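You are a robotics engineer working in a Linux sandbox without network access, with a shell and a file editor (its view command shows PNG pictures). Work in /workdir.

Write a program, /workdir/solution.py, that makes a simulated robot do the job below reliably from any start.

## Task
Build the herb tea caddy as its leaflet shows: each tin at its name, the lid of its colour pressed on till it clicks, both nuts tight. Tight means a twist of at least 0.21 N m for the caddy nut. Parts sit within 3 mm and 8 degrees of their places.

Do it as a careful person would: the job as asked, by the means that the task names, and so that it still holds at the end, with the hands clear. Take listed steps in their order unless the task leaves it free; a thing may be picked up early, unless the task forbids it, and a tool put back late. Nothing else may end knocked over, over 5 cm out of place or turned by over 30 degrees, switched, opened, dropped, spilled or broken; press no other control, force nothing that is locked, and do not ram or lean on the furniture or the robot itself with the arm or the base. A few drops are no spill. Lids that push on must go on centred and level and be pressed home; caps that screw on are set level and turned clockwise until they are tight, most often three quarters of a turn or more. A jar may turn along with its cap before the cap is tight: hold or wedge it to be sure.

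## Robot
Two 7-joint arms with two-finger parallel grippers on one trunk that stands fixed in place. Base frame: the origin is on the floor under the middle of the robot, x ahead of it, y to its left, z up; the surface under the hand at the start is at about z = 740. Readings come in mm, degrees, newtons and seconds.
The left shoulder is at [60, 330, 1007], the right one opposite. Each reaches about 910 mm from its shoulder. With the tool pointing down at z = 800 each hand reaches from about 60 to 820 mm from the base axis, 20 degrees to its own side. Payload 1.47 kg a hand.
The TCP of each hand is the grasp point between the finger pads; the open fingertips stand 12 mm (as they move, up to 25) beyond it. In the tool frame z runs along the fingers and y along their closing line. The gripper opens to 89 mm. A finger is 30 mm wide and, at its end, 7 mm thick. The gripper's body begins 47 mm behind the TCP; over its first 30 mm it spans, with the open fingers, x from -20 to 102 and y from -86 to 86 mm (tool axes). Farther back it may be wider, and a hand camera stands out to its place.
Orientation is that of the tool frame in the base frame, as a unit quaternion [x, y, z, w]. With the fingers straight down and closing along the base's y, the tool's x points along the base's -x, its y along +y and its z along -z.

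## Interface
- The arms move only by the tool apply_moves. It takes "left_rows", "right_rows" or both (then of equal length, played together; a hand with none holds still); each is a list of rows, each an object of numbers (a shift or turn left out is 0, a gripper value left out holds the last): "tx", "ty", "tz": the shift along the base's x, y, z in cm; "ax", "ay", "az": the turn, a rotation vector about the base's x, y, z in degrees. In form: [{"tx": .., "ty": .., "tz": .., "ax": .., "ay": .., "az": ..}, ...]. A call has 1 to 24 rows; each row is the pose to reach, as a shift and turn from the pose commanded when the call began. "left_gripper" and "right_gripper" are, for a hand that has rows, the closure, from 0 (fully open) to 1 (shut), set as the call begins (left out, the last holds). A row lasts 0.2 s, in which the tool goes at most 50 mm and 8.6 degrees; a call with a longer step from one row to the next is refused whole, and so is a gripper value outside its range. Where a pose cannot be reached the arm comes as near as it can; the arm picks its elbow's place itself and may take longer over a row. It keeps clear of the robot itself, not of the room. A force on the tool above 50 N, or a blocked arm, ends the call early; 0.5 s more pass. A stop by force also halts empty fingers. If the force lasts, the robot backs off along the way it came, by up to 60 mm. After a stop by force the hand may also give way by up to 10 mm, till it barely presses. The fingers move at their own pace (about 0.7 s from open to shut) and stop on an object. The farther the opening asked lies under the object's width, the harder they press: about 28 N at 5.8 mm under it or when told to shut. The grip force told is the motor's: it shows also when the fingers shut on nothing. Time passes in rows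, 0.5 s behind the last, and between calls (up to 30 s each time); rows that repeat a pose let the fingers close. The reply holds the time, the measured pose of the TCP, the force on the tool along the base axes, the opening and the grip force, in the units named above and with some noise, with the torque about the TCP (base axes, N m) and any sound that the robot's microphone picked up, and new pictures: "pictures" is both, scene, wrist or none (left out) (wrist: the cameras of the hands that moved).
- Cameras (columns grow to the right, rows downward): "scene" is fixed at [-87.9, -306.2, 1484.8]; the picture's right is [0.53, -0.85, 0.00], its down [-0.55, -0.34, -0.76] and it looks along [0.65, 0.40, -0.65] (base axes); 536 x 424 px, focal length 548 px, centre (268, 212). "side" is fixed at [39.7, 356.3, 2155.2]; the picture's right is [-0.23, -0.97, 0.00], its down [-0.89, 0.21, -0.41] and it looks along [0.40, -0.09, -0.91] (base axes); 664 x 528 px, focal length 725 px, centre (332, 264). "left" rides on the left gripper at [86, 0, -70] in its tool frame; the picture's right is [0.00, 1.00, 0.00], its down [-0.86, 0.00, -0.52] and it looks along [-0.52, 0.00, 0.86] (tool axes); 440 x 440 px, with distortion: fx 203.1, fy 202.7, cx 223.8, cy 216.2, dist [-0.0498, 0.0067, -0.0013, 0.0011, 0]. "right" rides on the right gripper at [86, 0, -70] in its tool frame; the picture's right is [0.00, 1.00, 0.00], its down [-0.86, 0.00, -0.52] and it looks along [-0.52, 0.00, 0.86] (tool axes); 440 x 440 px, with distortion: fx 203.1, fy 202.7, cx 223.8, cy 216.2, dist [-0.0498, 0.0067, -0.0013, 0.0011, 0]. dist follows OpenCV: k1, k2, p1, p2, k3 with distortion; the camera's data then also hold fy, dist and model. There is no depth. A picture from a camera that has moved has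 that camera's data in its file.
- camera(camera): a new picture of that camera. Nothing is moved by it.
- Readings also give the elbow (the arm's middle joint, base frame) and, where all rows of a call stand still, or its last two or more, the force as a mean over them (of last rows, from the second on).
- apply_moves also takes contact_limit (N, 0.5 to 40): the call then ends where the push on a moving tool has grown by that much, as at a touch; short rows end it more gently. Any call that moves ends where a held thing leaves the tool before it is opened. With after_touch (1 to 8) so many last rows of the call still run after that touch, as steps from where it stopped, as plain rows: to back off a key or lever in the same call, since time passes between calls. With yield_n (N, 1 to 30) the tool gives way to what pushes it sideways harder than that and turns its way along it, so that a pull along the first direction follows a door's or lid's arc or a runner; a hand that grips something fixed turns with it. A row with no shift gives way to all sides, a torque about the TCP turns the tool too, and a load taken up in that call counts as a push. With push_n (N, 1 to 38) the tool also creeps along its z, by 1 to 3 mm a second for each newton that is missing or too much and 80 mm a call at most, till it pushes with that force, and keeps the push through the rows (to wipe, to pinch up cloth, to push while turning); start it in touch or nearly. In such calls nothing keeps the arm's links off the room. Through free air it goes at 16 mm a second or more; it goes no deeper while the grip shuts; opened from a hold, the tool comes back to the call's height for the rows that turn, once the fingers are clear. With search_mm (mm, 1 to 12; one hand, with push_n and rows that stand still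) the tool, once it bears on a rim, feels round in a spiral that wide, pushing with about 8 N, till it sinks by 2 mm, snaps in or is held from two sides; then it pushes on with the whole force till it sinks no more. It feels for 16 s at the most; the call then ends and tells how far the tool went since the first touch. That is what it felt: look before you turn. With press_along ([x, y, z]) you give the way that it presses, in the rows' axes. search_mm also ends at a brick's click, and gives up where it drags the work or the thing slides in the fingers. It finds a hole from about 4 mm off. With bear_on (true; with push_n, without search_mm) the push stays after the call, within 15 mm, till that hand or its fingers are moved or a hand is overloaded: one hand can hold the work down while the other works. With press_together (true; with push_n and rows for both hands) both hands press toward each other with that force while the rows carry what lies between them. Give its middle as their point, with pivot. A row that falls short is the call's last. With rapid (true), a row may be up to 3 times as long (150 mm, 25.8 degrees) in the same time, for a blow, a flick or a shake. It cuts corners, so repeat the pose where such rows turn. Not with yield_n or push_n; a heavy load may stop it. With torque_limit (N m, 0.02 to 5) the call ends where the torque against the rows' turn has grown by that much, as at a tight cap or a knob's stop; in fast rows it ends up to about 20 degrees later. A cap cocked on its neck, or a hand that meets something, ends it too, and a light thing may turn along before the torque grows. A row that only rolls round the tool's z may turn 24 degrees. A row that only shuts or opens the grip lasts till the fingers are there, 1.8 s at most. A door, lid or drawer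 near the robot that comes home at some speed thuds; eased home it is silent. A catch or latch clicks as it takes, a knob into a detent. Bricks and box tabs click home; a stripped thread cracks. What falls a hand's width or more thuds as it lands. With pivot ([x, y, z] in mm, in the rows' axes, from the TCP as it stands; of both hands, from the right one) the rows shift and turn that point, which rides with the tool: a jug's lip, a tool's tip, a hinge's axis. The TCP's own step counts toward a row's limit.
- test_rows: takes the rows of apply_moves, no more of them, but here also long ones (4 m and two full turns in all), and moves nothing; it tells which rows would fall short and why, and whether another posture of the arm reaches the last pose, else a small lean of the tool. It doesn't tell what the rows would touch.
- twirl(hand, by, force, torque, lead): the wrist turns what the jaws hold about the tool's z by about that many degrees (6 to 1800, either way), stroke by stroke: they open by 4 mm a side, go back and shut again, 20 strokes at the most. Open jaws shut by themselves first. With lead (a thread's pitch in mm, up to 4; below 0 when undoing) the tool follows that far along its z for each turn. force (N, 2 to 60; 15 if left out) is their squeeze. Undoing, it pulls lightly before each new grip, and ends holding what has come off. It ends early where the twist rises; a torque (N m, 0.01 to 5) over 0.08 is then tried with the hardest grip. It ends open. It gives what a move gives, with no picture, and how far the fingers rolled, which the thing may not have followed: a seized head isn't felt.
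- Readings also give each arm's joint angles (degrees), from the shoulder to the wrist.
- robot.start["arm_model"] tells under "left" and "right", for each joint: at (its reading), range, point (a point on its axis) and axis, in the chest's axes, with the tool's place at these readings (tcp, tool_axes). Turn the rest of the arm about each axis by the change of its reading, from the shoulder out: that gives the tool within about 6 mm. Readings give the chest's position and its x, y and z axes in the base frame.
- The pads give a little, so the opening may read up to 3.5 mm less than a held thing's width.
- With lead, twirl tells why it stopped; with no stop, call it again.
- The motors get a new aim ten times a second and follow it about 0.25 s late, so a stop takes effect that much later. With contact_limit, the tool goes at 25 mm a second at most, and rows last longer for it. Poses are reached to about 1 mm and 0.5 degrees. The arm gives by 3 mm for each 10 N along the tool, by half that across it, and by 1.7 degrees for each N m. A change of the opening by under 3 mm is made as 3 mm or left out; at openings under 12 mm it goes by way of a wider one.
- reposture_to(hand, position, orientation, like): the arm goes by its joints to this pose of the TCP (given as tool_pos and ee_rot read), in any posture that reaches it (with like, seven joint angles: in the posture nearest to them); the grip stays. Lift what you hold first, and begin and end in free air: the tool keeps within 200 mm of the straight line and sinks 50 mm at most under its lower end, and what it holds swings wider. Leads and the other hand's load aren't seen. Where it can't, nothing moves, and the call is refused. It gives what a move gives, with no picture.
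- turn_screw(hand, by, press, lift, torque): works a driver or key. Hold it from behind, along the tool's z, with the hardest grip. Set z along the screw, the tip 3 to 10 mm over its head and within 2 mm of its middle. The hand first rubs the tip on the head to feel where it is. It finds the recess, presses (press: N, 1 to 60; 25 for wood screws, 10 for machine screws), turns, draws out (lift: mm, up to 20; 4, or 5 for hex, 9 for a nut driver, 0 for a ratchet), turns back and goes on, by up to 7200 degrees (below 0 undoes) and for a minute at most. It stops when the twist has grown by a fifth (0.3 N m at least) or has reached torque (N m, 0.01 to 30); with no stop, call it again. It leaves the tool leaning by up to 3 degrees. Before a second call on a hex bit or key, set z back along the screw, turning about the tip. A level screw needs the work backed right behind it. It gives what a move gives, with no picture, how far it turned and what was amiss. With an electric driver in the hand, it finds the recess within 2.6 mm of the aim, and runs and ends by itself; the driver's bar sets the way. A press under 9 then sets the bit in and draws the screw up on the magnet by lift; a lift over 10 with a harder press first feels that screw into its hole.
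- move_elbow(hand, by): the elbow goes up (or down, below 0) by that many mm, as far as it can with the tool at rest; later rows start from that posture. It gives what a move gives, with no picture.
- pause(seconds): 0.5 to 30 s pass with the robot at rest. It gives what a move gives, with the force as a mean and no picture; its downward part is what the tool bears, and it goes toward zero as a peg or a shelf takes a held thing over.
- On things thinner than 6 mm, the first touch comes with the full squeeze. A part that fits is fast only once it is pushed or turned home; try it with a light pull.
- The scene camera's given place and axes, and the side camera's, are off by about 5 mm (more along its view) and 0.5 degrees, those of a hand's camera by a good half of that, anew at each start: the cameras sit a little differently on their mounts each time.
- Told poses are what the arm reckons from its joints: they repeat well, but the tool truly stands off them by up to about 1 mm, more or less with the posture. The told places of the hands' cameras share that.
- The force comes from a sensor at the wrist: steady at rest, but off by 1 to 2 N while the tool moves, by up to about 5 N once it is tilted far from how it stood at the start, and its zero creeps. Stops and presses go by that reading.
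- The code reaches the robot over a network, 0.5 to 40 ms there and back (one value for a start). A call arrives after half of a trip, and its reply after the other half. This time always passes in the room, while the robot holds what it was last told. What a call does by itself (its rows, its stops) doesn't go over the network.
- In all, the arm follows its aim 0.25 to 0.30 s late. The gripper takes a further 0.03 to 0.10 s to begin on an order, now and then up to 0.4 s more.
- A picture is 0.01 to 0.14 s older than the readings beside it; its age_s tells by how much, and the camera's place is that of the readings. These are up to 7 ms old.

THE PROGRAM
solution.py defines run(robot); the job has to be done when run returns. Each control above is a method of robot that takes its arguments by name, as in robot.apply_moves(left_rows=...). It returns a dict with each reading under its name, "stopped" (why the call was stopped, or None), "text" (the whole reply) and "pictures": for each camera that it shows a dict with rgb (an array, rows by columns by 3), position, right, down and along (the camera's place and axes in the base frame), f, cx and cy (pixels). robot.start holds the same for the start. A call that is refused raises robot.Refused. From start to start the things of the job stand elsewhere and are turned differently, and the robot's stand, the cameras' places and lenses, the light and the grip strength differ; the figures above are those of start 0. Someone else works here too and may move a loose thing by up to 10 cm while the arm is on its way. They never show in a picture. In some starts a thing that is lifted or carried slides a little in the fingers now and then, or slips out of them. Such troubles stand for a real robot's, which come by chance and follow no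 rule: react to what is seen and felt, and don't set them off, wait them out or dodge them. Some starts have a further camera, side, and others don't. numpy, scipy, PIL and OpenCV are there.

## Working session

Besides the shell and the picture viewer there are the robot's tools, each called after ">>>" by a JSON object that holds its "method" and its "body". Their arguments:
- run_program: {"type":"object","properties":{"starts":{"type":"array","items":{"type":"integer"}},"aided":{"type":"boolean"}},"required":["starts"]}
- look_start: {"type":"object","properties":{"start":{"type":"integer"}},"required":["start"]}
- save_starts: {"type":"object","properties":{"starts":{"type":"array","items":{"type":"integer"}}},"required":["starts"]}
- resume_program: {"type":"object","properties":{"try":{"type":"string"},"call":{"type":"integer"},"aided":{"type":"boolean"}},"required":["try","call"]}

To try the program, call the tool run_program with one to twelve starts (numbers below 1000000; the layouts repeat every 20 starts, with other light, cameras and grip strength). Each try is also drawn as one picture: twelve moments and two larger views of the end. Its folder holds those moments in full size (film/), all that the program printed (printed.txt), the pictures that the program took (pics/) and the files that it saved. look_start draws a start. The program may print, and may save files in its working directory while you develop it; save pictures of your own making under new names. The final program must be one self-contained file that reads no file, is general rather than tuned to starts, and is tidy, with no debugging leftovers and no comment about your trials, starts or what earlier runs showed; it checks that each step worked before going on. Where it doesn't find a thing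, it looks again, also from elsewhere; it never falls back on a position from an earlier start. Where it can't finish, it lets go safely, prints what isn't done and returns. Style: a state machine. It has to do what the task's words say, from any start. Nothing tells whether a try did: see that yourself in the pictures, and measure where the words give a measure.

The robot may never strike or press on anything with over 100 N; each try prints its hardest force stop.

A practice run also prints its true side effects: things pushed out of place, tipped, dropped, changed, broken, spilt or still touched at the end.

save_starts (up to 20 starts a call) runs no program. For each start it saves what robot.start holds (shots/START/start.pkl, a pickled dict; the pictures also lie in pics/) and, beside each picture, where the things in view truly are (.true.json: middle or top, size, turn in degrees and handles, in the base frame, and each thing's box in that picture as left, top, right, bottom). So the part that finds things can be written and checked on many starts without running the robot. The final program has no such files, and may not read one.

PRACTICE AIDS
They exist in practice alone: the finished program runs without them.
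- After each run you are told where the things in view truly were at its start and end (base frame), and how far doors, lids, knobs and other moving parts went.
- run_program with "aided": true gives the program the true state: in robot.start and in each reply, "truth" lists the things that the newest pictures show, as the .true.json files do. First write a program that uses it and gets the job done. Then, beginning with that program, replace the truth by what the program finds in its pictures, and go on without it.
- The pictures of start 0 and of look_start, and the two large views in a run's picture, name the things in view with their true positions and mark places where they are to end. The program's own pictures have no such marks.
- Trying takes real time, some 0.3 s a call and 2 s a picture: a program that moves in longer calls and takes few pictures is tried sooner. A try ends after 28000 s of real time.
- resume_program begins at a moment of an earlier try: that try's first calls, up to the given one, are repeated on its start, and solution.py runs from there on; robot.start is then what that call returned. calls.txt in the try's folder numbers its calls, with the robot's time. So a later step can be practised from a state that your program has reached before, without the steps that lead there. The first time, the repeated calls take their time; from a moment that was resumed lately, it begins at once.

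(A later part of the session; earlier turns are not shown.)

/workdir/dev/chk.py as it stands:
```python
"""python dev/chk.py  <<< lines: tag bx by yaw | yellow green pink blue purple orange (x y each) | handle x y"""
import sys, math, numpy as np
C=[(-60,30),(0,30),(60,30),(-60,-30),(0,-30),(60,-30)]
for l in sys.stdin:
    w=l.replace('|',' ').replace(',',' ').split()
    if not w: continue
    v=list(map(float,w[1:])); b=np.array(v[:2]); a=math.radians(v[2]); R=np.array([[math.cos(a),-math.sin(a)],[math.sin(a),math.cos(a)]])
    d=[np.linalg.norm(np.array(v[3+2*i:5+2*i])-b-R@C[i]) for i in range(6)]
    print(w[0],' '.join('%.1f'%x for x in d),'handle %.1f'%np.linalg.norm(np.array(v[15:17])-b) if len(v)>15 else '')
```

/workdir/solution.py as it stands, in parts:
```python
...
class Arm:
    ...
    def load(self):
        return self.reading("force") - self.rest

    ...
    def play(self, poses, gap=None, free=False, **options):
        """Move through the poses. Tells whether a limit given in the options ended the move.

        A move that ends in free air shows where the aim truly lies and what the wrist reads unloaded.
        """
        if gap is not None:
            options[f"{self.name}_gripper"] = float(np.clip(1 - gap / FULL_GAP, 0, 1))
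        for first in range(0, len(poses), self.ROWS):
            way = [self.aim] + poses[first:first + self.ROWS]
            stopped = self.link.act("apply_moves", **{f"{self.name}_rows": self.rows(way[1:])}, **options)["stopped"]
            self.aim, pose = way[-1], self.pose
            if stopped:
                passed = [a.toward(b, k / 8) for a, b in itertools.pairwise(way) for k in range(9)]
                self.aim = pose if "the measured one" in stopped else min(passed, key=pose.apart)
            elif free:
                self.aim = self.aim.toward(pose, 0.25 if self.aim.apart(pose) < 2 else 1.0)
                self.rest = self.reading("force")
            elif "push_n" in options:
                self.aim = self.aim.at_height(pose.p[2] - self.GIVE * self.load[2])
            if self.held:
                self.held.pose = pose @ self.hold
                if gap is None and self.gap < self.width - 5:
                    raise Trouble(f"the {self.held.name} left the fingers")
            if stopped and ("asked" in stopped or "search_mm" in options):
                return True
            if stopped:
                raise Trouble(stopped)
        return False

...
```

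>>> {"method": "run_program", "body": {"starts": [184,185,186,187,188,189,190,199]}}

```text
start 184: the program ran to its end; ended at 1261 s after 712 calls; force stops 0; side effects: none; picture: runs/054_start184/film.png
truly, at the start (base frame, mm): herb caddy box middle [553.0, 211.0, 774.0], turned 171.0 degrees; long divider middle [539.0, 565.0, 767.0], turned -92.0 degrees; cross divider middle [621.0, 634.0, 767.0], turned -92.0 degrees; cross divider middle [617.0, 490.0, 767.0], turned -92.0 degrees; chamomile tin middle [705.0, -132.0, 779.0], turned -90.0 degrees; mint tin middle [779.0, -67.0, 770.0], turned -38.0 degrees; horchata tin middle [705.0, 32.0, 779.0], turned -90.0 degrees; aniseed tin middle [623.0, -132.0, 779.0], turned -90.0 degrees; guayusa tin middle [623.0, -50.0, 779.0], turned -90.0 degrees; verbena tin middle [627.0, 55.0, 779.0], turned 92.0 degrees; caddy handle middle [713.0, 624.0, 786.0], turned -75.0 degrees; yellow tin lid middle [421.0, -200.0, 751.0], turned -127.0 degrees; green tin lid middle [465.0, -50.0, 756.0], turned -90.0 degrees; pink tin lid middle [465.0, 32.0, 756.0], turned -90.0 degrees; blue tin lid middle [545.0, -165.0, 756.0], turned -143.0 degrees; purple tin lid middle [545.0, -75.0, 756.0], turned -24.0 degrees
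truly, at the end (base frame, mm): herb caddy box middle [552.0, 213.0, 774.0], turned 171.0 degrees; long divider middle [552.0, 212.0, 770.0], turned 171.0 degrees; cross divider middle [523.0, 217.0, 770.0], turned 82.0 degrees; cross divider middle [582.0, 208.0, 770.0], turned 81.0 degrees; chamomile tin middle [608.0, 174.0, 782.0], turned -85.0 degrees; mint tin middle [548.0, 183.0, 782.0], turned -1.0 degrees; horchata tin middle [489.0, 191.0, 782.0], turned -24.0 degrees; aniseed tin middle [617.0, 234.0, 782.0], turned -9.0 degrees; guayusa tin middle [558.0, 242.0, 782.0], turned -25.0 degrees; verbena tin middle [498.0, 251.0, 782.0], turned 23.0 degrees; caddy handle middle [553.0, 213.0, 831.0], turned 171.0 degrees; yellow tin lid middle [608.0, 174.0, 811.0], turned -30.0 degrees; green tin lid middle [548.0, 183.0, 811.0], turned -75.0 degrees; pink tin lid middle [489.0, 191.0, 811.0], turned -157.0 degrees; blue tin lid middle [617.0, 234.0, 811.0], turned -122.0 degrees; purple tin lid middle [558.0, 242.0, 811.0], turned 73.0 degrees
green lid: it is not between the fingers
The caddy is built.

start 185: the program ran to its end; ended at 1501 s after 803 calls; force stops 0; side effects: none; picture: runs/054_start185/film.png
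truly, at the start (base frame, mm): herb caddy box middle [575.0, 186.0, 774.0], turned 153.0 degrees; long divider middle [533.0, 510.0, 767.0], turned -90.0 degrees; cross divider middle [613.0, 581.0, 767.0], turned -90.0 degrees; cross divider middle [612.0, 437.0, 767.0], turned -90.0 degrees; chamomile tin middle [786.0, -178.0, 763.0], turned -84.0 degrees; mint tin middle [737.0, -103.0, 779.0], turned -134.0 degrees; horchata tin middle [705.0, -18.0, 779.0], turned -90.0 degrees; aniseed tin middle [623.0, -213.0, 779.0], turned -91.0 degrees; guayusa tin middle [623.0, -100.0, 779.0], turned -90.0 degrees; verbena tin middle [638.0, -5.0, 779.0], turned -60.0 degrees; caddy handle middle [698.0, 509.0, 790.0], turned -90.0 degrees; yellow tin lid middle [425.0, -243.0, 752.0], turned -64.0 degrees; green tin lid middle [465.0, -100.0, 756.0], turned -90.0 degrees; pink tin lid middle [465.0, -18.0, 756.0], turned -90.0 degrees; blue tin lid middle [553.0, -218.0, 756.0], turned -104.0 degrees; purple tin lid middle [543.0, -100.0, 756.0], turned -90.0 degrees
truly, at the end (base frame, mm): herb caddy box middle [574.0, 188.0, 774.0], turned 153.0 degrees; long divider middle [575.0, 187.0, 770.0], turned 153.0 degrees; cross divider middle [548.0, 201.0, 770.0], turned -117.0 degrees; cross divider middle [601.0, 174.0, 770.0], turned -117.0 degrees; chamomile tin middle [616.0, 133.0, 782.0], turned -21.0 degrees; mint tin middle [561.0, 160.0, 782.0], turned -101.0 degrees; horchata tin middle [507.0, 187.0, 782.0], turned -56.0 degrees; aniseed tin middle [642.0, 187.0, 782.0], turned -118.0 degrees; guayusa tin middle [588.0, 214.0, 782.0], turned -117.0 degrees; verbena tin middle [535.0, 242.0, 782.0], turned 20.0 degrees; caddy handle middle [574.0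, 188.0, 831.0], turned 153.0 degrees; yellow tin lid middle [616.0, 133.0, 811.0], turned 29.0 degrees; green tin lid middle [561.0, 160.0, 811.0], turned -55.0 degrees; pink tin lid middle [507.0, 187.0, 811.0], turned -73.0 degrees; blue tin lid middle [642.0, 187.0, 811.0], turned -45.0 degrees; purple tin lid middle [588.0, 214.0, 811.0], turned -117.0 degrees
pink tin: the pink tin left the fingers
pink tin: the pink tin left the fingers
blue lid: the blue lid left the fingers
The caddy is built.

start 186: the program ran to its end; ended at 1343 s after 761 calls; force stops 0; side effects: none; picture: runs/054_start186/film.png
truly, at the start (base frame, mm): herb caddy box middle [612.0, 166.0, 774.0], turned -15.0 degrees; long divider middle [590.0, 510.0, 767.0], turned -90.0 degrees; cross divider middle [670.0, 582.0, 767.0], turned -90.0 degrees; cross divider middle [670.0, 438.0, 767.0], turned -90.0 degrees; chamomile tin middle [830.0, -181.0, 770.0], turned -95.0 degrees; mint tin middle [834.0, -60.0, 770.0], turned 107.0 degrees; horchata tin middle [755.0, -18.0, 779.0], turned -90.0 degrees; aniseed tin middle [667.0, -270.0, 763.0], turned -179.0 degrees; guayusa tin middle [663.0, -111.0, 779.0], turned -135.0 degrees; verbena tin middle [685.0, -3.0, 779.0], turned 96.0 degrees; caddy handle middle [755.0, 587.0, 786.0], turned -70.0 degrees; yellow tin lid middle [515.0, -182.0, 756.0], turned -90.0 degrees; green tin lid middle [515.0, -100.0, 756.0], turned -90.0 degrees; pink tin lid middle [515.0, -18.0, 756.0], turned -90.0 degrees; blue tin lid middle [593.0, -182.0, 756.0], turned -90.0 degrees; purple tin lid middle [593.0, -100.0, 756.0], turned -90.0 degrees
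truly, at the end (base frame, mm): herb caddy box middle [612.0, 168.0, 774.0], turned -15.0 degrees; long divider middle [612.0, 168.0, 770.0], turned 165.0 degrees; cross divider middle [583.0, 176.0, 770.0], turned 75.0 degrees; cross divider middle [641.0, 160.0, 770.0], turned 75.0 degrees; chamomile tin middle [563.0, 212.0, 782.0], turned -51.0 degrees; mint tin middle [620.0, 197.0, 782.0], turned 151.0 degrees; horchata tin middle [677.0, 181.0, 782.0], turned -91.0 degrees; aniseed tin middle [547.0, 154.0, 782.0], turned 77.0 degrees; guayusa tin middle [604.0, 138.0, 782.0], turned -76.0 degrees; verbena tin middle [662.0, 123.0, 782.0], turned 50.0 degrees; caddy handle middle [612.0, 168.0, 831.0], turned 165.0 degrees; yellow tin lid middle [563.0, 212.0, 811.0], turned -134.0 degrees; green tin lid middle [620.0, 197.0, 811.0], turned -105.0 degrees; pink tin lid middle [677.0, 181.0, 811.0], turned -61.0 degrees; blue tin lid middle [547.0, 154.0, 811.0], turned -30.0 degrees; purple tin lid middle [604.0, 138.0, 811.0], turned -30.0 degrees
The caddy is built.

start 187: the program ran to its end; ended at 1268 s after 715 calls; force stops 1, the hardest at 50 N; side effects: none; picture: runs/054_start187/film.png
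truly, at the start (base frame, mm): herb caddy box middle [623.0, 293.0, 774.0], turned -89.0 degrees; long divider middle [586.0, 608.0, 767.0], turned -93.0 degrees; cross divider middle [669.0, 676.0, 767.0], turned -93.0 degrees; cross divider middle [663.0, 532.0, 767.0], turned -93.0 degrees; chamomile tin middle [757.0, -92.0, 779.0], turned 96.0 degrees; mint tin middle [818.0, 3.0, 770.0], turned 63.0 degrees; horchata tin middle [775.0, 100.0, 779.0], turned -81.0 degrees; aniseed tin middle [673.0, -82.0, 779.0], turned -90.0 degrees; guayusa tin middle [673.0, 0.0, 779.0], turned -90.0 degrees; verbena tin middle [695.0, 80.0, 779.0], turned 166.0 degrees; caddy handle middle [716.0, 629.0, 790.0], turned 93.0 degrees; yellow tin lid middle [509.0, -71.0, 756.0], turned 160.0 degrees; green tin lid middle [515.0, 0.0, 756.0], turned -90.0 degrees; pink tin lid middle [515.0, 82.0, 756.0], turned -90.0 degrees; blue tin lid middle [551.0, -164.0, 747.0], turned 97.0 degrees; purple tin lid middle [593.0, 0.0, 756.0], turned -90.0 degrees
truly, at the end (base frame, mm): herb caddy box middle [620.0, 292.0, 774.0], turned -89.0 degrees; long divider middle [621.0, 292.0, 770.0], turned 91.0 degrees; cross divider middle [620.0, 322.0, 770.0], turned -179.0 degrees; cross divider middle [621.0, 262.0, 770.0], turned -179.0 degrees; chamomile tin middle [649.0, 353.0, 782.0], turned -140.0 degrees; mint tin middle [651.0, 291.0, 782.0], turned -9.0 degrees; horchata tin middle [653.0, 232.0, 782.0], turned -64.0 degrees; aniseed tin middle [590.0, 350.0, 782.0], turned -104.0 degrees; guayusa tin middle [592.0, 291.0, 782.0], turned -103.0 degrees; verbena tin middle [592.0, 231.0, 782.0], turned -177.0 degrees; caddy handle middle [621.0, 292.0, 831.0], turned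 -88.0 degrees; yellow tin lid middle [649.0, 353.0, 811.0], turned 176.0 degrees; green tin lid middle [651.0, 291.0, 811.0], turned -89.0 degrees; pink tin lid middle [653.0, 232.0, 811.0], turned -133.0 degrees; blue tin lid middle [590.0, 350.0, 811.0], turned 128.0 degrees; purple tin lid middle [592.0, 291.0, 811.0], turned -103.0 degrees
long divider: stopped in row 13 (left hand): the force on the tool passed its limit at 50 N (the readings are from after the stop); the commanded pose is now the measured one
The caddy is built.

start 188: the program ran to its end; ended at 1317 s after 732 calls; force stops 0; side effects: none; picture: runs/054_start188/film.png
truly, at the start (base frame, mm): herb caddy box middle [557.0, 171.0, 774.0], turned -20.0 degrees; long divider middle [540.0, 460.0, 767.0], turned -90.0 degrees; cross divider middle [620.0, 532.0, 767.0], turned -90.0 degrees; cross divider middle [620.0, 388.0, 767.0], turned -90.0 degrees; chamomile tin middle [705.0, -232.0, 779.0], turned -90.0 degrees; mint tin middle [794.0, -174.0, 763.0], turned -99.0 degrees; horchata tin middle [691.0, -47.0, 779.0], turned 18.0 degrees; aniseed tin middle [611.0, -262.0, 779.0], turned 170.0 degrees; guayusa tin middle [617.0, -187.0, 779.0], turned -173.0 degrees; verbena tin middle [623.0, -68.0, 779.0], turned -90.0 degrees; caddy handle middle [703.0, 546.0, 786.0], turned 92.0 degrees; yellow tin lid middle [445.0, -288.0, 753.0], turned -1.0 degrees; green tin lid middle [465.0, -150.0, 756.0], turned -90.0 degrees; pink tin lid middle [465.0, -68.0, 756.0], turned -90.0 degrees; blue tin lid middle [543.0, -232.0, 756.0], turned -90.0 degrees; purple tin lid middle [543.0, -150.0, 756.0], turned -90.0 degrees
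truly, at the end (base frame, mm): herb caddy box middle [557.0, 173.0, 774.0], turned -20.0 degrees; long divider middle [558.0, 173.0, 770.0], turned 160.0 degrees; cross divider middle [586.0, 163.0, 770.0], turned -110.0 degrees; cross divider middle [529.0, 183.0, 770.0], turned -110.0 degrees; chamomile tin middle [511.0, 221.0, 782.0], turned -63.0 degrees; mint tin middle [568.0, 202.0, 782.0], turned 24.0 degrees; horchata tin middle [625.0, 180.0, 782.0], turned 27.0 degrees; aniseed tin middle [492.0, 164.0, 782.0], turned -105.0 degrees; guayusa tin middle [548.0, 144.0, 782.0], turned 150.0 degrees; verbena tin middle [604.0, 125.0, 782.0], turned -143.0 degrees; caddy handle middle [557.0, 173.0, 831.0], turned -20.0 degrees; yellow tin lid middle [511.0, 221.0, 811.0], turned 113.0 degrees; green tin lid middle [568.0, 202.0, 811.0], turned -100.0 degrees; pink tin lid middle [625.0, 180.0, 811.0], turned -79.0 degrees; blue tin lid middle [492.0, 164.0, 811.0], turned -64.0 degrees; purple tin lid middle [548.0, 144.0, 811.0], turned -77.0 degrees
The caddy is built.

start 189: the program ran to its end; ended at 1390 s after 795 calls; force stops 0; side effects: none; picture: runs/054_start189/film.png
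truly, at the start (base frame, mm): herb caddy box middle [624.0, 82.0, 774.0], turned -23.0 degrees; long divider middle [590.0, 410.0, 767.0], turned -90.0 degrees; cross divider middle [670.0, 482.0, 767.0], turned -90.0 degrees; cross divider middle [670.0, 338.0, 767.0], turned -90.0 degrees; chamomile tin middle [758.0, -288.0, 779.0], turned -88.0 degrees; mint tin middle [785.0, -213.0, 779.0], turned -2.0 degrees; horchata tin middle [752.0, -124.0, 779.0], turned -88.0 degrees; aniseed tin middle [676.0, -291.0, 779.0], turned -88.0 degrees; guayusa tin middle [673.0, -209.0, 779.0], turned -88.0 degrees; verbena tin middle [669.0, -100.0, 779.0], turned -116.0 degrees; caddy handle middle [768.0, 356.0, 786.0], turned -97.0 degrees; yellow tin lid middle [542.0, -277.0, 756.0], turned 3.0 degrees; green tin lid middle [515.0, -215.0, 756.0], turned -88.0 degrees; pink tin lid middle [512.0, -133.0, 756.0], turned -88.0 degrees; blue tin lid middle [645.0, -394.0, 747.0], turned -70.0 degrees; purple tin lid middle [593.0, -212.0, 756.0], turned -88.0 degrees
truly, at the end (base frame, mm): herb caddy box middle [586.0, 101.0, 774.0], turned -23.0 degrees; long divider middle [586.0, 101.0, 770.0], turned 157.0 degrees; cross divider middle [559.0, 113.0, 770.0], turned 67.0 degrees; cross divider middle [614.0, 89.0, 770.0], turned 67.0 degrees; chamomile tin middle [542.0, 152.0, 782.0], turned -51.0 degrees; mint tin middle [598.0, 128.0, 782.0], turned 19.0 degrees; horchata tin middle [654.0, 103.0, 782.0], turned -50.0 degrees; aniseed tin middle [520.0, 95.0, 782.0], turned -6.0 degrees; guayusa tin middle [573.0, 73.0, 782.0], turned -111.0 degrees; verbena tin middle [629.0, 49.0, 782.0], turned -168.0 degrees; caddy handle middle [586.0, 101.0,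 831.0], turned 157.0 degrees; yellow tin lid middle [542.0, 152.0, 811.0], turned 85.0 degrees; green tin lid middle [598.0, 128.0, 811.0], turned -66.0 degrees; pink tin lid middle [654.0, 103.0, 811.0], turned -66.0 degrees; blue tin lid middle [520.0, 95.0, 811.0], turned -34.0 degrees; purple tin lid middle [573.0, 73.0, 811.0], turned -96.0 degrees
The caddy is built.

start 190: the program ran to its end; ended at 1252 s after 705 calls; force stops 0; side effects: none; picture: runs/054_start190/film.png
truly, at the start (base frame, mm): herb caddy box middle [630.0, 233.0, 774.0], turned -27.0 degrees; long divider middle [596.0, 572.0, 767.0], turned -89.0 degrees; cross divider middle [675.0, 645.0, 767.0], turned -89.0 degrees; cross divider middle [677.0, 501.0, 767.0], turned -89.0 degrees; chamomile tin middle [776.0, -143.0, 779.0], turned -13.0 degrees; mint tin middle [736.0, -57.0, 779.0], turned 173.0 degrees; horchata tin middle [755.0, 32.0, 779.0], turned -90.0 degrees; aniseed tin middle [673.0, -132.0, 779.0], turned -90.0 degrees; guayusa tin middle [659.0, -43.0, 779.0], turned 167.0 degrees; verbena tin middle [687.0, 44.0, 779.0], turned 116.0 degrees; caddy handle middle [770.0, 646.0, 786.0], turned 114.0 degrees; yellow tin lid middle [499.0, -165.0, 756.0], turned 156.0 degrees; green tin lid middle [515.0, -50.0, 756.0], turned -90.0 degrees; pink tin lid middle [515.0, 32.0, 756.0], turned -90.0 degrees; blue tin lid middle [570.0, -211.0, 747.0], turned 178.0 degrees; purple tin lid middle [593.0, -50.0, 756.0], turned -90.0 degrees
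truly, at the end (base frame, mm): herb caddy box middle [630.0, 234.0, 774.0], turned -27.0 degrees; long divider middle [631.0, 234.0, 770.0], turned 153.0 degrees; cross divider middle [658.0, 220.0, 770.0], turned -117.0 degrees; cross divider middle [604.0, 247.0, 770.0], turned -117.0 degrees; chamomile tin middle [590.0, 287.0, 782.0], turned 21.0 degrees; mint tin middle [645.0, 260.0, 782.0], turned 178.0 degrees; horchata tin middle [697.0, 234.0, 782.0], turned -117.0 degrees; aniseed tin middle [564.0, 234.0, 782.0], turned -42.0 degrees; guayusa tin middle [618.0, 206.0, 782.0], turned 126.0 degrees; verbena tin middle [671.0, 180.0, 782.0], turned 137.0 degrees; caddy handle middle [629.0, 234.0, 831.0], turned -27.0 degrees; yellow tin lid middle [590.0, 287.0, 811.0], turned 99.0 degrees; green tin lid middle [645.0, 260.0, 811.0], turned -72.0 degrees; pink tin lid middle [697.0, 234.0, 811.0], turned -73.0 degrees; blue tin lid middle [564.0, 234.0, 811.0], turned -88.0 degrees; purple tin lid middle [618.0, 206.0, 811.0], turned -57.0 degrees
pink tin: the fingers met something on the way down
orange tin: it is not where it was
The caddy is built.

start 199: the program ran to its end; ended at 1523 s after 827 calls; force stops 0; side effects: none; picture: runs/054_start199/film.png
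truly, at the start (base frame, mm): herb caddy box middle [597.0, 201.0, 774.0], turned -90.0 degrees; long divider middle [537.0, 506.0, 767.0], turned -91.0 degrees; cross divider middle [618.0, 578.0, 767.0], turned -91.0 degrees; cross divider middle [617.0, 434.0, 767.0], turned -91.0 degrees; chamomile tin middle [705.0, -182.0, 779.0], turned -90.0 degrees; mint tin middle [767.0, -99.0, 774.0], turned -140.0 degrees; horchata tin middle [705.0, -18.0, 779.0], turned -90.0 degrees; aniseed tin middle [629.0, -273.0, 763.0], turned -179.0 degrees; guayusa tin middle [623.0, -100.0, 779.0], turned -90.0 degrees; verbena tin middle [623.0, -18.0, 779.0], turned -90.0 degrees; caddy handle middle [702.0, 505.0, 790.0], turned -91.0 degrees; yellow tin lid middle [438.0, -231.0, 753.0], turned 168.0 degrees; green tin lid middle [476.0, -87.0, 756.0], turned 89.0 degrees; pink tin lid middle [465.0, -18.0, 756.0], turned -90.0 degrees; blue tin lid middle [588.0, -166.0, 756.0], turned -3.0 degrees; purple tin lid middle [543.0, -100.0, 756.0], turned -90.0 degrees
truly, at the end (base frame, mm): herb caddy box middle [595.0, 200.0, 774.0], turned -89.0 degrees; long divider middle [595.0, 201.0, 770.0], turned 91.0 degrees; cross divider middle [595.0, 230.0, 770.0], turned -179.0 degrees; cross divider middle [596.0, 171.0, 770.0], turned -179.0 degrees; chamomile tin middle [625.0, 260.0, 782.0], turned -118.0 degrees; mint tin middle [625.0, 201.0, 782.0], turned -79.0 degrees; horchata tin middle [628.0, 141.0, 782.0], turned -104.0 degrees; aniseed tin middle [564.0, 259.0, 782.0], turned -28.0 degrees; guayusa tin middle [566.0, 199.0, 782.0], turned -105.0 degrees; verbena tin middle [567.0, 139.0, 782.0], turned -58.0 degrees; caddy handle middle [596.0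, 201.0, 831.0], turned 91.0 degrees; yellow tin lid middle [625.0, 260.0, 811.0], turned 137.0 degrees; green tin lid middle [625.0, 201.0, 811.0], turned 1.0 degrees; pink tin lid middle [628.0, 141.0, 811.0], turned -90.0 degrees; blue tin lid middle [564.0, 259.0, 811.0], turned -46.0 degrees; purple tin lid middle [566.0, 199.0, 811.0], turned -73.0 degrees
second cross divider: the second cross divider left the fingers
green tin: it is not where it was
green tin: it does not show clearly
blue tin: something is in the way on the spot
The caddy is built.
```

```bash
cd /workdir; md5sum solution.py; python dev/chk.py <<'E'
184 552 213 171 | 608 174 548 183 489 191 617 234 558 242 498 251 | 553 213
185 574 188 153 | 616 133 561 160 507 187 642 187 588 214 535 242 | 574 188
186 612 168 -15 | 563 212 620 197 677 181 547 154 604 138 662 123 | 612 168
187 620 292 -89 | 649 353 651 291 653 232 590 350 592 291 592 231 | 621 292
188 557 173 -20 | 511 221 568 202 625 180 492 164 548 144 604 125 | 557 173
189 586 101 -23 | 542 152 598 128 654 103 520 95 573 73 629 49 | 586 101
190 630 234 -27 | 590 287 645 260 697 234 564 234 618 206 671 180 | 629 234
199 595 200 -89 | 625 260 625 201 628 141 564 259 566 199 567 139 | 596 201
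E
awk '{print $1,$2,$4}' runs/054_start187/calls.txt | sed -n 20,80p | tr '\n' ';' | sed 's/apply_moves/m/g'; echo; for f in $(ls runs/054_start187/pics/*.json | head -30); do python -c "
import json,sys;d=json.load(open('$f'));print('$f'.split('/')[-1],d.get('position'),d.get('along'))"; done; ls runs/054_start187/film
```

```text
8fbb67efcbe61656382fcdf55f7b99ef  solution.py
184 1.4 0.8 2.0 1.3 1.5 1.2 handle 1.0
185 2.4 1.4 1.5 1.0 0.8 0.8 handle 0.0
186 1.3 0.2 0.8 0.9 1.0 0.5 handle 0.0
187 0.5 1.8 2.0 1.8 2.1 1.1 handle 1.0
188 0.7 1.1 1.5 2.1 1.5 1.1 handle 0.0
189 0.5 0.7 2.4 2.1 1.3 1.1 handle 0.0
190 1.0 1.6 0.5 1.2 2.1 1.2 handle 1.0
199 1.2 0.5 2.0 0.5 1.1 1.1 handle 1.4
20 34.4 m;21 34.4 camera;22 36.2 m;23 36.2 camera;24 38.0 m;25 38.0 camera;26 39.8 m;27 39.8 camera;28 48.5 m;29 48.5 camera;30 52.5 m;31 52.5 camera;32 57.5 m;33 60.4 m;34 60.4 camera;35 95.4 m;36 98.0 m;37 98.0 camera;38 99.5 m;39 102.3 m;40 102.3 camera;41 103.8 m;42 104.8 m;43 106.8 m;44 111.8 m;45 114.1 m;46 114.1 camera;47 115.6 m;48 117.9 m;49 118.9 m;50 120.9 m;51 122.7 m;52 123.7 m;53 125.7 m;54 127.1 m;55 128.3 m;56 130.3 m;57 131.2 m;58 132.2 m;59 135.2 m;60 136.4 m;61 137.8 m;62 137.8 camera;63 139.3 m;64 142.0 m;65 142.1 camera;66 143.3 m;67 144.2 m;68 146.2 m;69 147.6 m;70 147.6 camera;71 149.1 m;72 154.1 m;73 155.8 m;74 157.0 m;75 158.9 m;76 159.9 m;77 160.9 m;78 164.1 m;79 166.0 m;80 167.6 m;
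000_left.json [305.0, 247.1, 1167.2] [0.5164, -0.0016, -0.8563]
000_right.json [359.4, -125.7, 1074.1] [0.517, -0.002, -0.856]
000_scene.json [-88.0, 1118.8, 1699.7] [0.5543, -0.5771, -0.5997]
000_side.json [335.5, 211.9, 1856.3] [0.2048, 0.0006, -0.9788]
009_right.json [470.1, -10.8, 1079.8] [-0.0037, 0.0009, -1.0]
011_right.json [661.4, -31.1, 1129.7] [-0.0055, -0.0041, -1.0]
013_right.json [559.5, -140.7, 1080.1] [-0.0001, -0.0018, -1.0]
015_right.json [680.7, -230.9, 1109.5] [-0.0029, -0.0031, -1.0]
018_right.json [469.7, -280.5, 1080.1] [-0.0005, 0.0016, -1.0]
021_left.json [501.6, 568.1, 1081.0] [-0.0028, -0.0027, -1.0]
024_left.json [662.7, 577.4, 1109.9] [-0.0063, -0.0041, -1.0]
026_left.json [541.3, 417.6, 1100.3] [-0.0044, 0.0037, -1.0]
028_left.json [641.1, 278.0, 1130.2] [-0.0021, -0.0031, -1.0]
031_left.json [480.1, 227.4, 1080.2] [-0.0023, 0.0018, -1.0]
033_left.json [561.5, 77.3, 1110.7] [-0.0066, -0.001, -1.0]
036_left.json [713.4, 285.6, 991.5] [-0.5169, 0.0329, -0.8555]
038_left.json [603.4, 374.1, 991.0] [0.1406, -0.4999, -0.8545]
042_left.json [579.2, 218.9, 991.8] [0.2897, 0.4266, -0.8568]
046_left.json [590.7, 692.8, 932.8] [-0.0248, -0.5186, -0.8546]
050_left.json [591.8, 692.5, 863.0] [-0.0308, -0.5134, -0.8576]
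057_left.json [625.2, 204.6, 925.7] [-0.01, 0.5155, -0.8568]
076_left.json [625.2, 206.3, 936.6] [-0.004, 0.5161, -0.8565]
079_left.json [625.0, 205.0, 866.3] [-0.0045, 0.5162, -0.8565]
085_left.json [625.2, 205.6, 926.0] [-0.0091, 0.5165, -0.8562]
098_left.json [625.3, 205.4, 943.6] [-0.0098, 0.5162, -0.8564]
102_left.json [666.0, 594.2, 952.4] [-0.0129, -0.3886, -0.9213]
105_left.json [667.1, 602.8, 882.5] [-0.0183, -0.3832, -0.9234]
111_left.json [696.9, 262.7, 946.0] [-0.3906, -0.005, -0.9205]
126_left.json [710.4, 262.7, 943.6] [-0.5173, -0.0045, -0.8559]
128_left.json [718.3, 666.1, 999.6] [0.0052, -0.2633, -0.9647]
00_0s.png
01_38s.png
02_118s.png
03_154s.png
04_217s.png
05_304s.png
06_423s.png
07_583s.png
08_799s.png
09_934s.png
10_1092s.png
11_1268s.png
```

View /workdir/runs/054_start187/film.png

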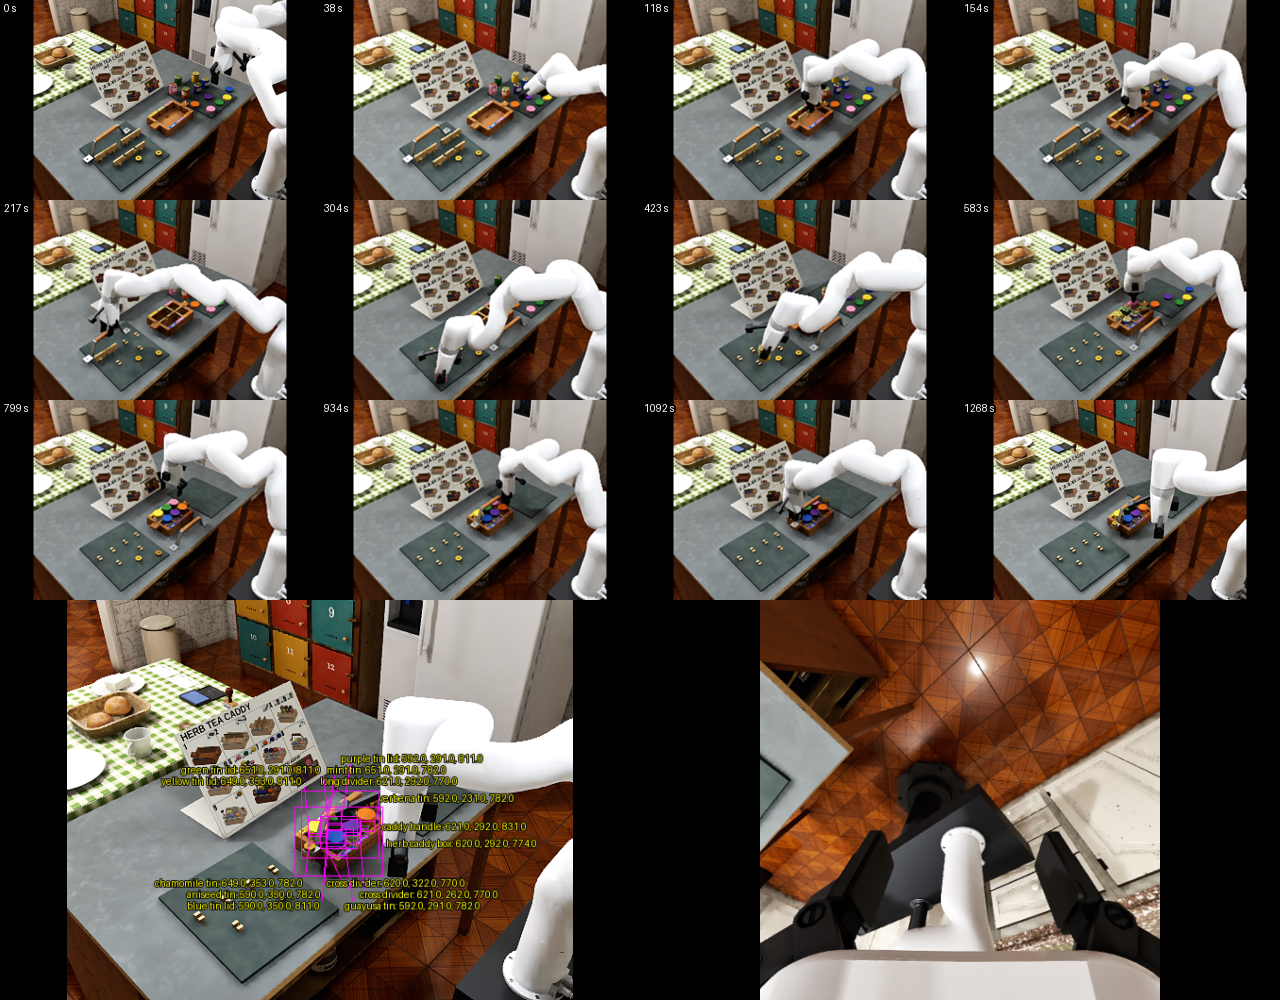

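```bash
cd /workdir && md5sum solution.py && wc -l solution.py && ls runs | tail -12 && cat dev/chk.py
```

```text
8fbb67efcbe61656382fcdf55f7b99ef  solution.py
2313 solution.py
053_start0
053_start16
053_start19
053_start3
054_start184
054_start185
054_start186
054_start187
054_start188
054_start189
054_start190
054_start199
"""python dev/chk.py  <<< lines: tag bx by yaw | yellow green pink blue purple orange (x y each) | handle x y"""
import sys, math, numpy as np
C=[(-60,30),(0,30),(60,30),(-60,-30),(0,-30),(60,-30)]
for l in sys.stdin:
    w=l.replace('|',' ').replace(',',' ').split()
    if not w: continue
    v=list(map(float,w[1:])); b=np.array(v[:2]); a=math.radians(v[2]); R=np.array([[math.cos(a),-math.sin(a)],[math.sin(a),math.cos(a)]])
    d=[np.linalg.norm(np.array(v[3+2*i:5+2*i])-b-R@C[i]) for i in range(6)]
    print(w[0],' '.join('%.1f'%x for x in d),'handle %.1f'%np.linalg.norm(np.array(v[15:17])-b) if len(v)>15 else '')
```

>>> {"method": "run_program", "body": {"starts": [191,192,193,194]}}

```text
start 191: the program ran to its end; ended at 1282 s after 744 calls; force stops 0; side effects: none; picture: runs/055_start191/film.png
truly, at the start (base frame, mm): herb caddy box middle [609.0, 261.0, 774.0], turned -167.0 degrees; long divider middle [582.0, 571.0, 767.0], turned -92.0 degrees; cross divider middle [664.0, 640.0, 767.0], turned -92.0 degrees; cross divider middle [659.0, 496.0, 767.0], turned -92.0 degrees; chamomile tin middle [793.0, -147.0, 779.0], turned 19.0 degrees; mint tin middle [787.0, -32.0, 779.0], turned -61.0 degrees; horchata tin middle [743.0, 40.0, 779.0], turned 14.0 degrees; aniseed tin middle [679.0, -241.0, 763.0], turned 179.0 degrees; guayusa tin middle [676.0, -52.0, 779.0], turned -89.0 degrees; verbena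 tin middle [675.0, 30.0, 779.0], turned -89.0 degrees; caddy handle middle [726.0, 590.0, 790.0], turned -99.0 degrees; yellow tin lid middle [520.0, -192.0, 754.0], turned 177.0 degrees; green tin lid middle [518.0, -55.0, 756.0], turned -89.0 degrees; pink tin lid middle [517.0, 27.0, 756.0], turned -89.0 degrees; blue tin lid middle [596.0, -182.0, 756.0], turned -104.0 degrees; purple tin lid middle [596.0, -53.0, 756.0], turned -89.0 degrees
truly, at the end (base frame, mm): herb caddy box middle [608.0, 262.0, 774.0], turned -166.0 degrees; long divider middle [608.0, 262.0, 770.0], turned -166.0 degrees; cross divider middle [637.0, 269.0, 770.0], turned 104.0 degrees; cross divider middle [579.0, 255.0, 770.0], turned 104.0 degrees; chamomile tin middle [673.0, 247.0, 782.0], turned 121.0 degrees; mint tin middle [615.0, 233.0, 782.0], turned -17.0 degrees; horchata tin middle [556.0, 219.0, 782.0], turned 103.0 degrees; aniseed tin middle [661.0, 305.0, 782.0], turned 16.0 degrees; guayusa tin middle [601.0, 292.0, 782.0], turned -1.0 degrees; verbena tin middle [542.0, 277.0, 782.0], turned -135.0 degrees; caddy handle middle [609.0, 262.0, 831.0], turned -166.0 degrees; yellow tin lid middle [673.0, 247.0, 811.0], turned -78.0 degrees; green tin lid middle [615.0, 233.0, 811.0], turned -30.0 degrees; pink tin lid middle [556.0, 219.0, 811.0], turned -120.0 degrees; blue tin lid middle [661.0, 305.0, 811.0], turned -105.0 degrees; purple tin lid middle [601.0, 292.0, 811.0], turned 60.0 degrees
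The caddy is built.

start 192: the program ran to its end; ended at 1462 s after 827 calls; force stops 0; side effects: none; picture: runs/055_start192/film.png
truly, at the start (base frame, mm): herb caddy box middle [634.0, 218.0, 774.0], turned 153.0 degrees; long divider middle [583.0, 515.0, 767.0], turned -92.0 degrees; cross divider middle [666.0, 584.0, 767.0], turned -92.0 degrees; cross divider middle [661.0, 440.0, 767.0], turned -92.0 degrees; chamomile tin middle [824.0, -181.0, 770.0], turned 65.0 degrees; mint tin middle [819.0, -101.0, 773.0], turned -126.0 degrees; horchata tin middle [743.0, -12.0, 779.0], turned -85.0 degrees; aniseed tin middle [676.0, -182.0, 779.0], turned -85.0 degrees; guayusa tin middle [669.0, -101.0, 779.0], turned -85.0 degrees; verbena tin middle [661.0, -19.0, 779.0], turned -85.0 degrees; caddy handle middle [751.0, 551.0, 790.0], turned -97.0 degrees; yellow tin lid middle [529.0, -238.0, 756.0], turned 100.0 degrees; green tin lid middle [511.0, -115.0, 756.0], turned -85.0 degrees; pink tin lid middle [516.0, -3.0, 756.0], turned -160.0 degrees; blue tin lid middle [596.0, -189.0, 756.0], turned -85.0 degrees; purple tin lid middle [589.0, -108.0, 756.0], turned -85.0 degrees
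truly, at the end (base frame, mm): herb caddy box middle [628.0, 222.0, 774.0], turned 152.0 degrees; long divider middle [628.0, 222.0, 770.0], turned 152.0 degrees; cross divider middle [655.0, 208.0, 770.0], turned -118.0 degrees; cross divider middle [602.0, 236.0, 770.0], turned -118.0 degrees; chamomile tin middle [667.0, 166.0, 782.0], turned 94.0 degrees; mint tin middle [614.0, 195.0, 782.0], turned -82.0 degrees; horchata tin middle [560.0, 222.0, 782.0], turned -84.0 degrees; aniseed tin middle [695.0, 220.0, 782.0], turned -8.0 degrees; guayusa tin middle [642.0, 247.0, 782.0], turned -8.0 degrees; verbena tin middle [590.0, 276.0, 782.0], turned 26.0 degrees; caddy handle middle [629.0, 222.0, 831.0], turned 152.0 degrees; yellow tin lid middle [667.0, 166.0, 811.0], turned 72.0 degrees; green tin lid middle [614.0, 195.0, 811.0], turned -83.0 degrees; pink tin lid middle [560.0, 222.0, 811.0], turned 128.0 degrees; blue tin lid middle [695.0, 220.0, 811.0], turned -130.0 degrees; purple tin lid middle [642.0, 247.0, 811.0], turned -128.0 degrees
orange tin: it is not between the fingers
The caddy is built.

start 193: the program ran to its end; ended at 1296 s after 750 calls; force stops 0; side effects: none; picture: runs/055_start193/film.png
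truly, at the start (base frame, mm): herb caddy box middle [635.0, 193.0, 774.0], turned 12.0 degrees; long divider middle [585.0, 519.0, 767.0], turned -88.0 degrees; cross divider middle [663.0, 593.0, 767.0], turned -88.0 degrees; cross divider middle [668.0, 449.0, 767.0], turned -88.0 degrees; chamomile tin middle [785.0, -194.0, 779.0], turned 102.0 degrees; mint tin middle [767.0, -75.0, 779.0], turned 26.0 degrees; horchata tin middle [760.0, 12.0, 779.0], turned 142.0 degrees; aniseed tin middle [673.0, -182.0, 779.0], turned -90.0 degrees; guayusa tin middle [673.0, -100.0, 779.0], turned -90.0 degrees; verbena tin middle [673.0, -18.0, 779.0], turned -90.0 degrees; caddy handle middle [781.0, 591.0, 786.0], turned -49.0 degrees; yellow tin lid middle [548.0, -208.0, 756.0], turned 46.0 degrees; green tin lid middle [515.0, -100.0, 756.0], turned -90.0 degrees; pink tin lid middle [515.0, -18.0, 756.0], turned -90.0 degrees; blue tin lid middle [631.0, -260.0, 747.0], turned 178.0 degrees; purple tin lid middle [593.0, -100.0, 756.0], turned -90.0 degrees
truly, at the end (base frame, mm): herb caddy box middle [626.0, 197.0, 774.0], turned 13.0 degrees; long divider middle [626.0, 196.0, 770.0], turned -167.0 degrees; cross divider middle [656.0, 203.0, 770.0], turned 103.0 degrees; cross divider middle [597.0, 189.0, 770.0], turned 103.0 degrees; chamomile tin middle [561.0, 211.0, 782.0], turned 160.0 degrees; mint tin middle [620.0, 226.0, 782.0], turned 69.0 degrees; horchata tin middle [678.0, 239.0, 782.0], turned 170.0 degrees; aniseed tin middle [575.0, 153.0, 782.0], turned 177.0 degrees; guayusa tin middle [633.0, 167.0, 782.0], turned -93.0 degrees; verbena tin middle [692.0, 180.0, 782.0], turned -136.0 degrees; caddy handle middle [625.0, 197.0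, 831.0], turned 14.0 degrees; yellow tin lid middle [561.0, 211.0, 811.0], turned -1.0 degrees; green tin lid middle [620.0, 226.0, 811.0], turned -32.0 degrees; pink tin lid middle [678.0, 239.0, 811.0], turned -121.0 degrees; blue tin lid middle [575.0, 153.0, 811.0], turned 71.0 degrees; purple tin lid middle [633.0, 167.0, 811.0], turned -32.0 degrees
The caddy is built.

start 194: the program ran to its end; ended at 1334 s after 746 calls; force stops 0; side effects: none; picture: runs/055_start194/film.png
truly, at the start (base frame, mm): herb caddy box middle [518.0, 206.0, 774.0], turned 93.0 degrees; long divider middle [540.0, 510.0, 767.0], turned -90.0 degrees; cross divider middle [620.0, 582.0, 767.0], turned -90.0 degrees; cross divider middle [620.0, 438.0, 767.0], turned -90.0 degrees; chamomile tin middle [861.0, -132.0, 770.0], turned 57.0 degrees; mint tin middle [780.0, -124.0, 770.0], turned -164.0 degrees; horchata tin middle [705.0, -18.0, 779.0], turned -90.0 degrees; aniseed tin middle [636.0, -275.0, 763.0], turned -180.0 degrees; guayusa tin middle [623.0, -100.0, 779.0], turned -90.0 degrees; verbena tin middle [623.0, -18.0, 779.0], turned -90.0 degrees; caddy handle middle [705.0, 510.0, 790.0], turned -90.0 degrees; yellow tin lid middle [491.0, -250.0, 752.0], turned -6.0 degrees; green tin lid middle [465.0, -100.0, 756.0], turned -90.0 degrees; pink tin lid middle [462.0, 3.0, 756.0], turned 176.0 degrees; blue tin lid middle [588.0, -170.0, 756.0], turned 175.0 degrees; purple tin lid middle [543.0, -100.0, 756.0], turned -90.0 degrees
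truly, at the end (base frame, mm): herb caddy box middle [517.0, 205.0, 774.0], turned 94.0 degrees; long divider middle [517.0, 206.0, 770.0], turned 94.0 degrees; cross divider middle [515.0, 235.0, 770.0], turned -176.0 degrees; cross divider middle [519.0, 175.0, 770.0], turned -176.0 degrees; chamomile tin middle [491.0, 143.0, 782.0], turned 48.0 degrees; mint tin middle [487.0, 203.0, 782.0], turned 156.0 degrees; horchata tin middle [485.0, 263.0, 782.0], turned -101.0 degrees; aniseed tin middle [550.0, 147.0, 782.0], turned -79.0 degrees; guayusa tin middle [547.0, 207.0, 782.0], turned -11.0 degrees; verbena tin middle [544.0, 266.0, 782.0], turned -56.0 degrees; caddy handle middle [517.0, 204.0, 831.0], turned 94.0 degrees; yellow tin lid middle [491.0, 143.0, 811.0], turned -2.0 degrees; green tin lid middle [487.0, 203.0, 811.0], turned -131.0 degrees; pink tin lid middle [485.0, 263.0, 811.0], turned 119.0 degrees; blue tin lid middle [550.0, 147.0, 811.0], turned -92.0 degrees; purple tin lid middle [547.0, 207.0, 811.0], turned 49.0 degrees
yellow tin: it is not between the fingers
The caddy is built.
```

```bash
cd /workdir && python dev/chk.py <<E
191 608 262 -166 | 673 247 615 233 556 219 661 305 601 292 542 277 | 609 262
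192 628 222 152 | 667 166 614 195 560 222 695 220 642 247 590 276 | 629 222
193 626 197 13 | 561 211 620 226 678 239 575 153 633 167 692 180 | 625 197
194 517 205 94 | 491 143 487 203 485 263 550 147 547 207 544 266 | 517 204
E
for s in 191 192 193 194; do echo == $s; cat runs/055_start$s/printed.txt; grep -i twirl runs/055_start$s/calls.txt | head -12; done; ls runs/055_start191
```

```text
191 0.6 0.3 1.2 2.1 0.9 0.7 handle 1.0
192 1.3 0.5 1.9 0.3 1.5 1.1 handle 1.0
193 1.7 0.8 0.8 1.5 0.8 1.5 handle 1.0
194 0.3 0.1 2.1 1.1 0.1 1.6 handle 1.0
== 191
The caddy is built.
640 1091.5 s twirl
739 1274.5 s twirl
== 192
orange tin: it is not between the fingers
The caddy is built.
719 1250.2 s twirl
723 1266.8 s twirl
822 1453.5 s twirl
== 193
The caddy is built.
644 1100.0 s twirl
745 1287.7 s twirl
== 194
yellow tin: it is not between the fingers
The caddy is built.
638 1132.4 s twirl
741 1324.8 s twirl
calls.txt
film
film.png
pics
printed.txt
solution.py
```

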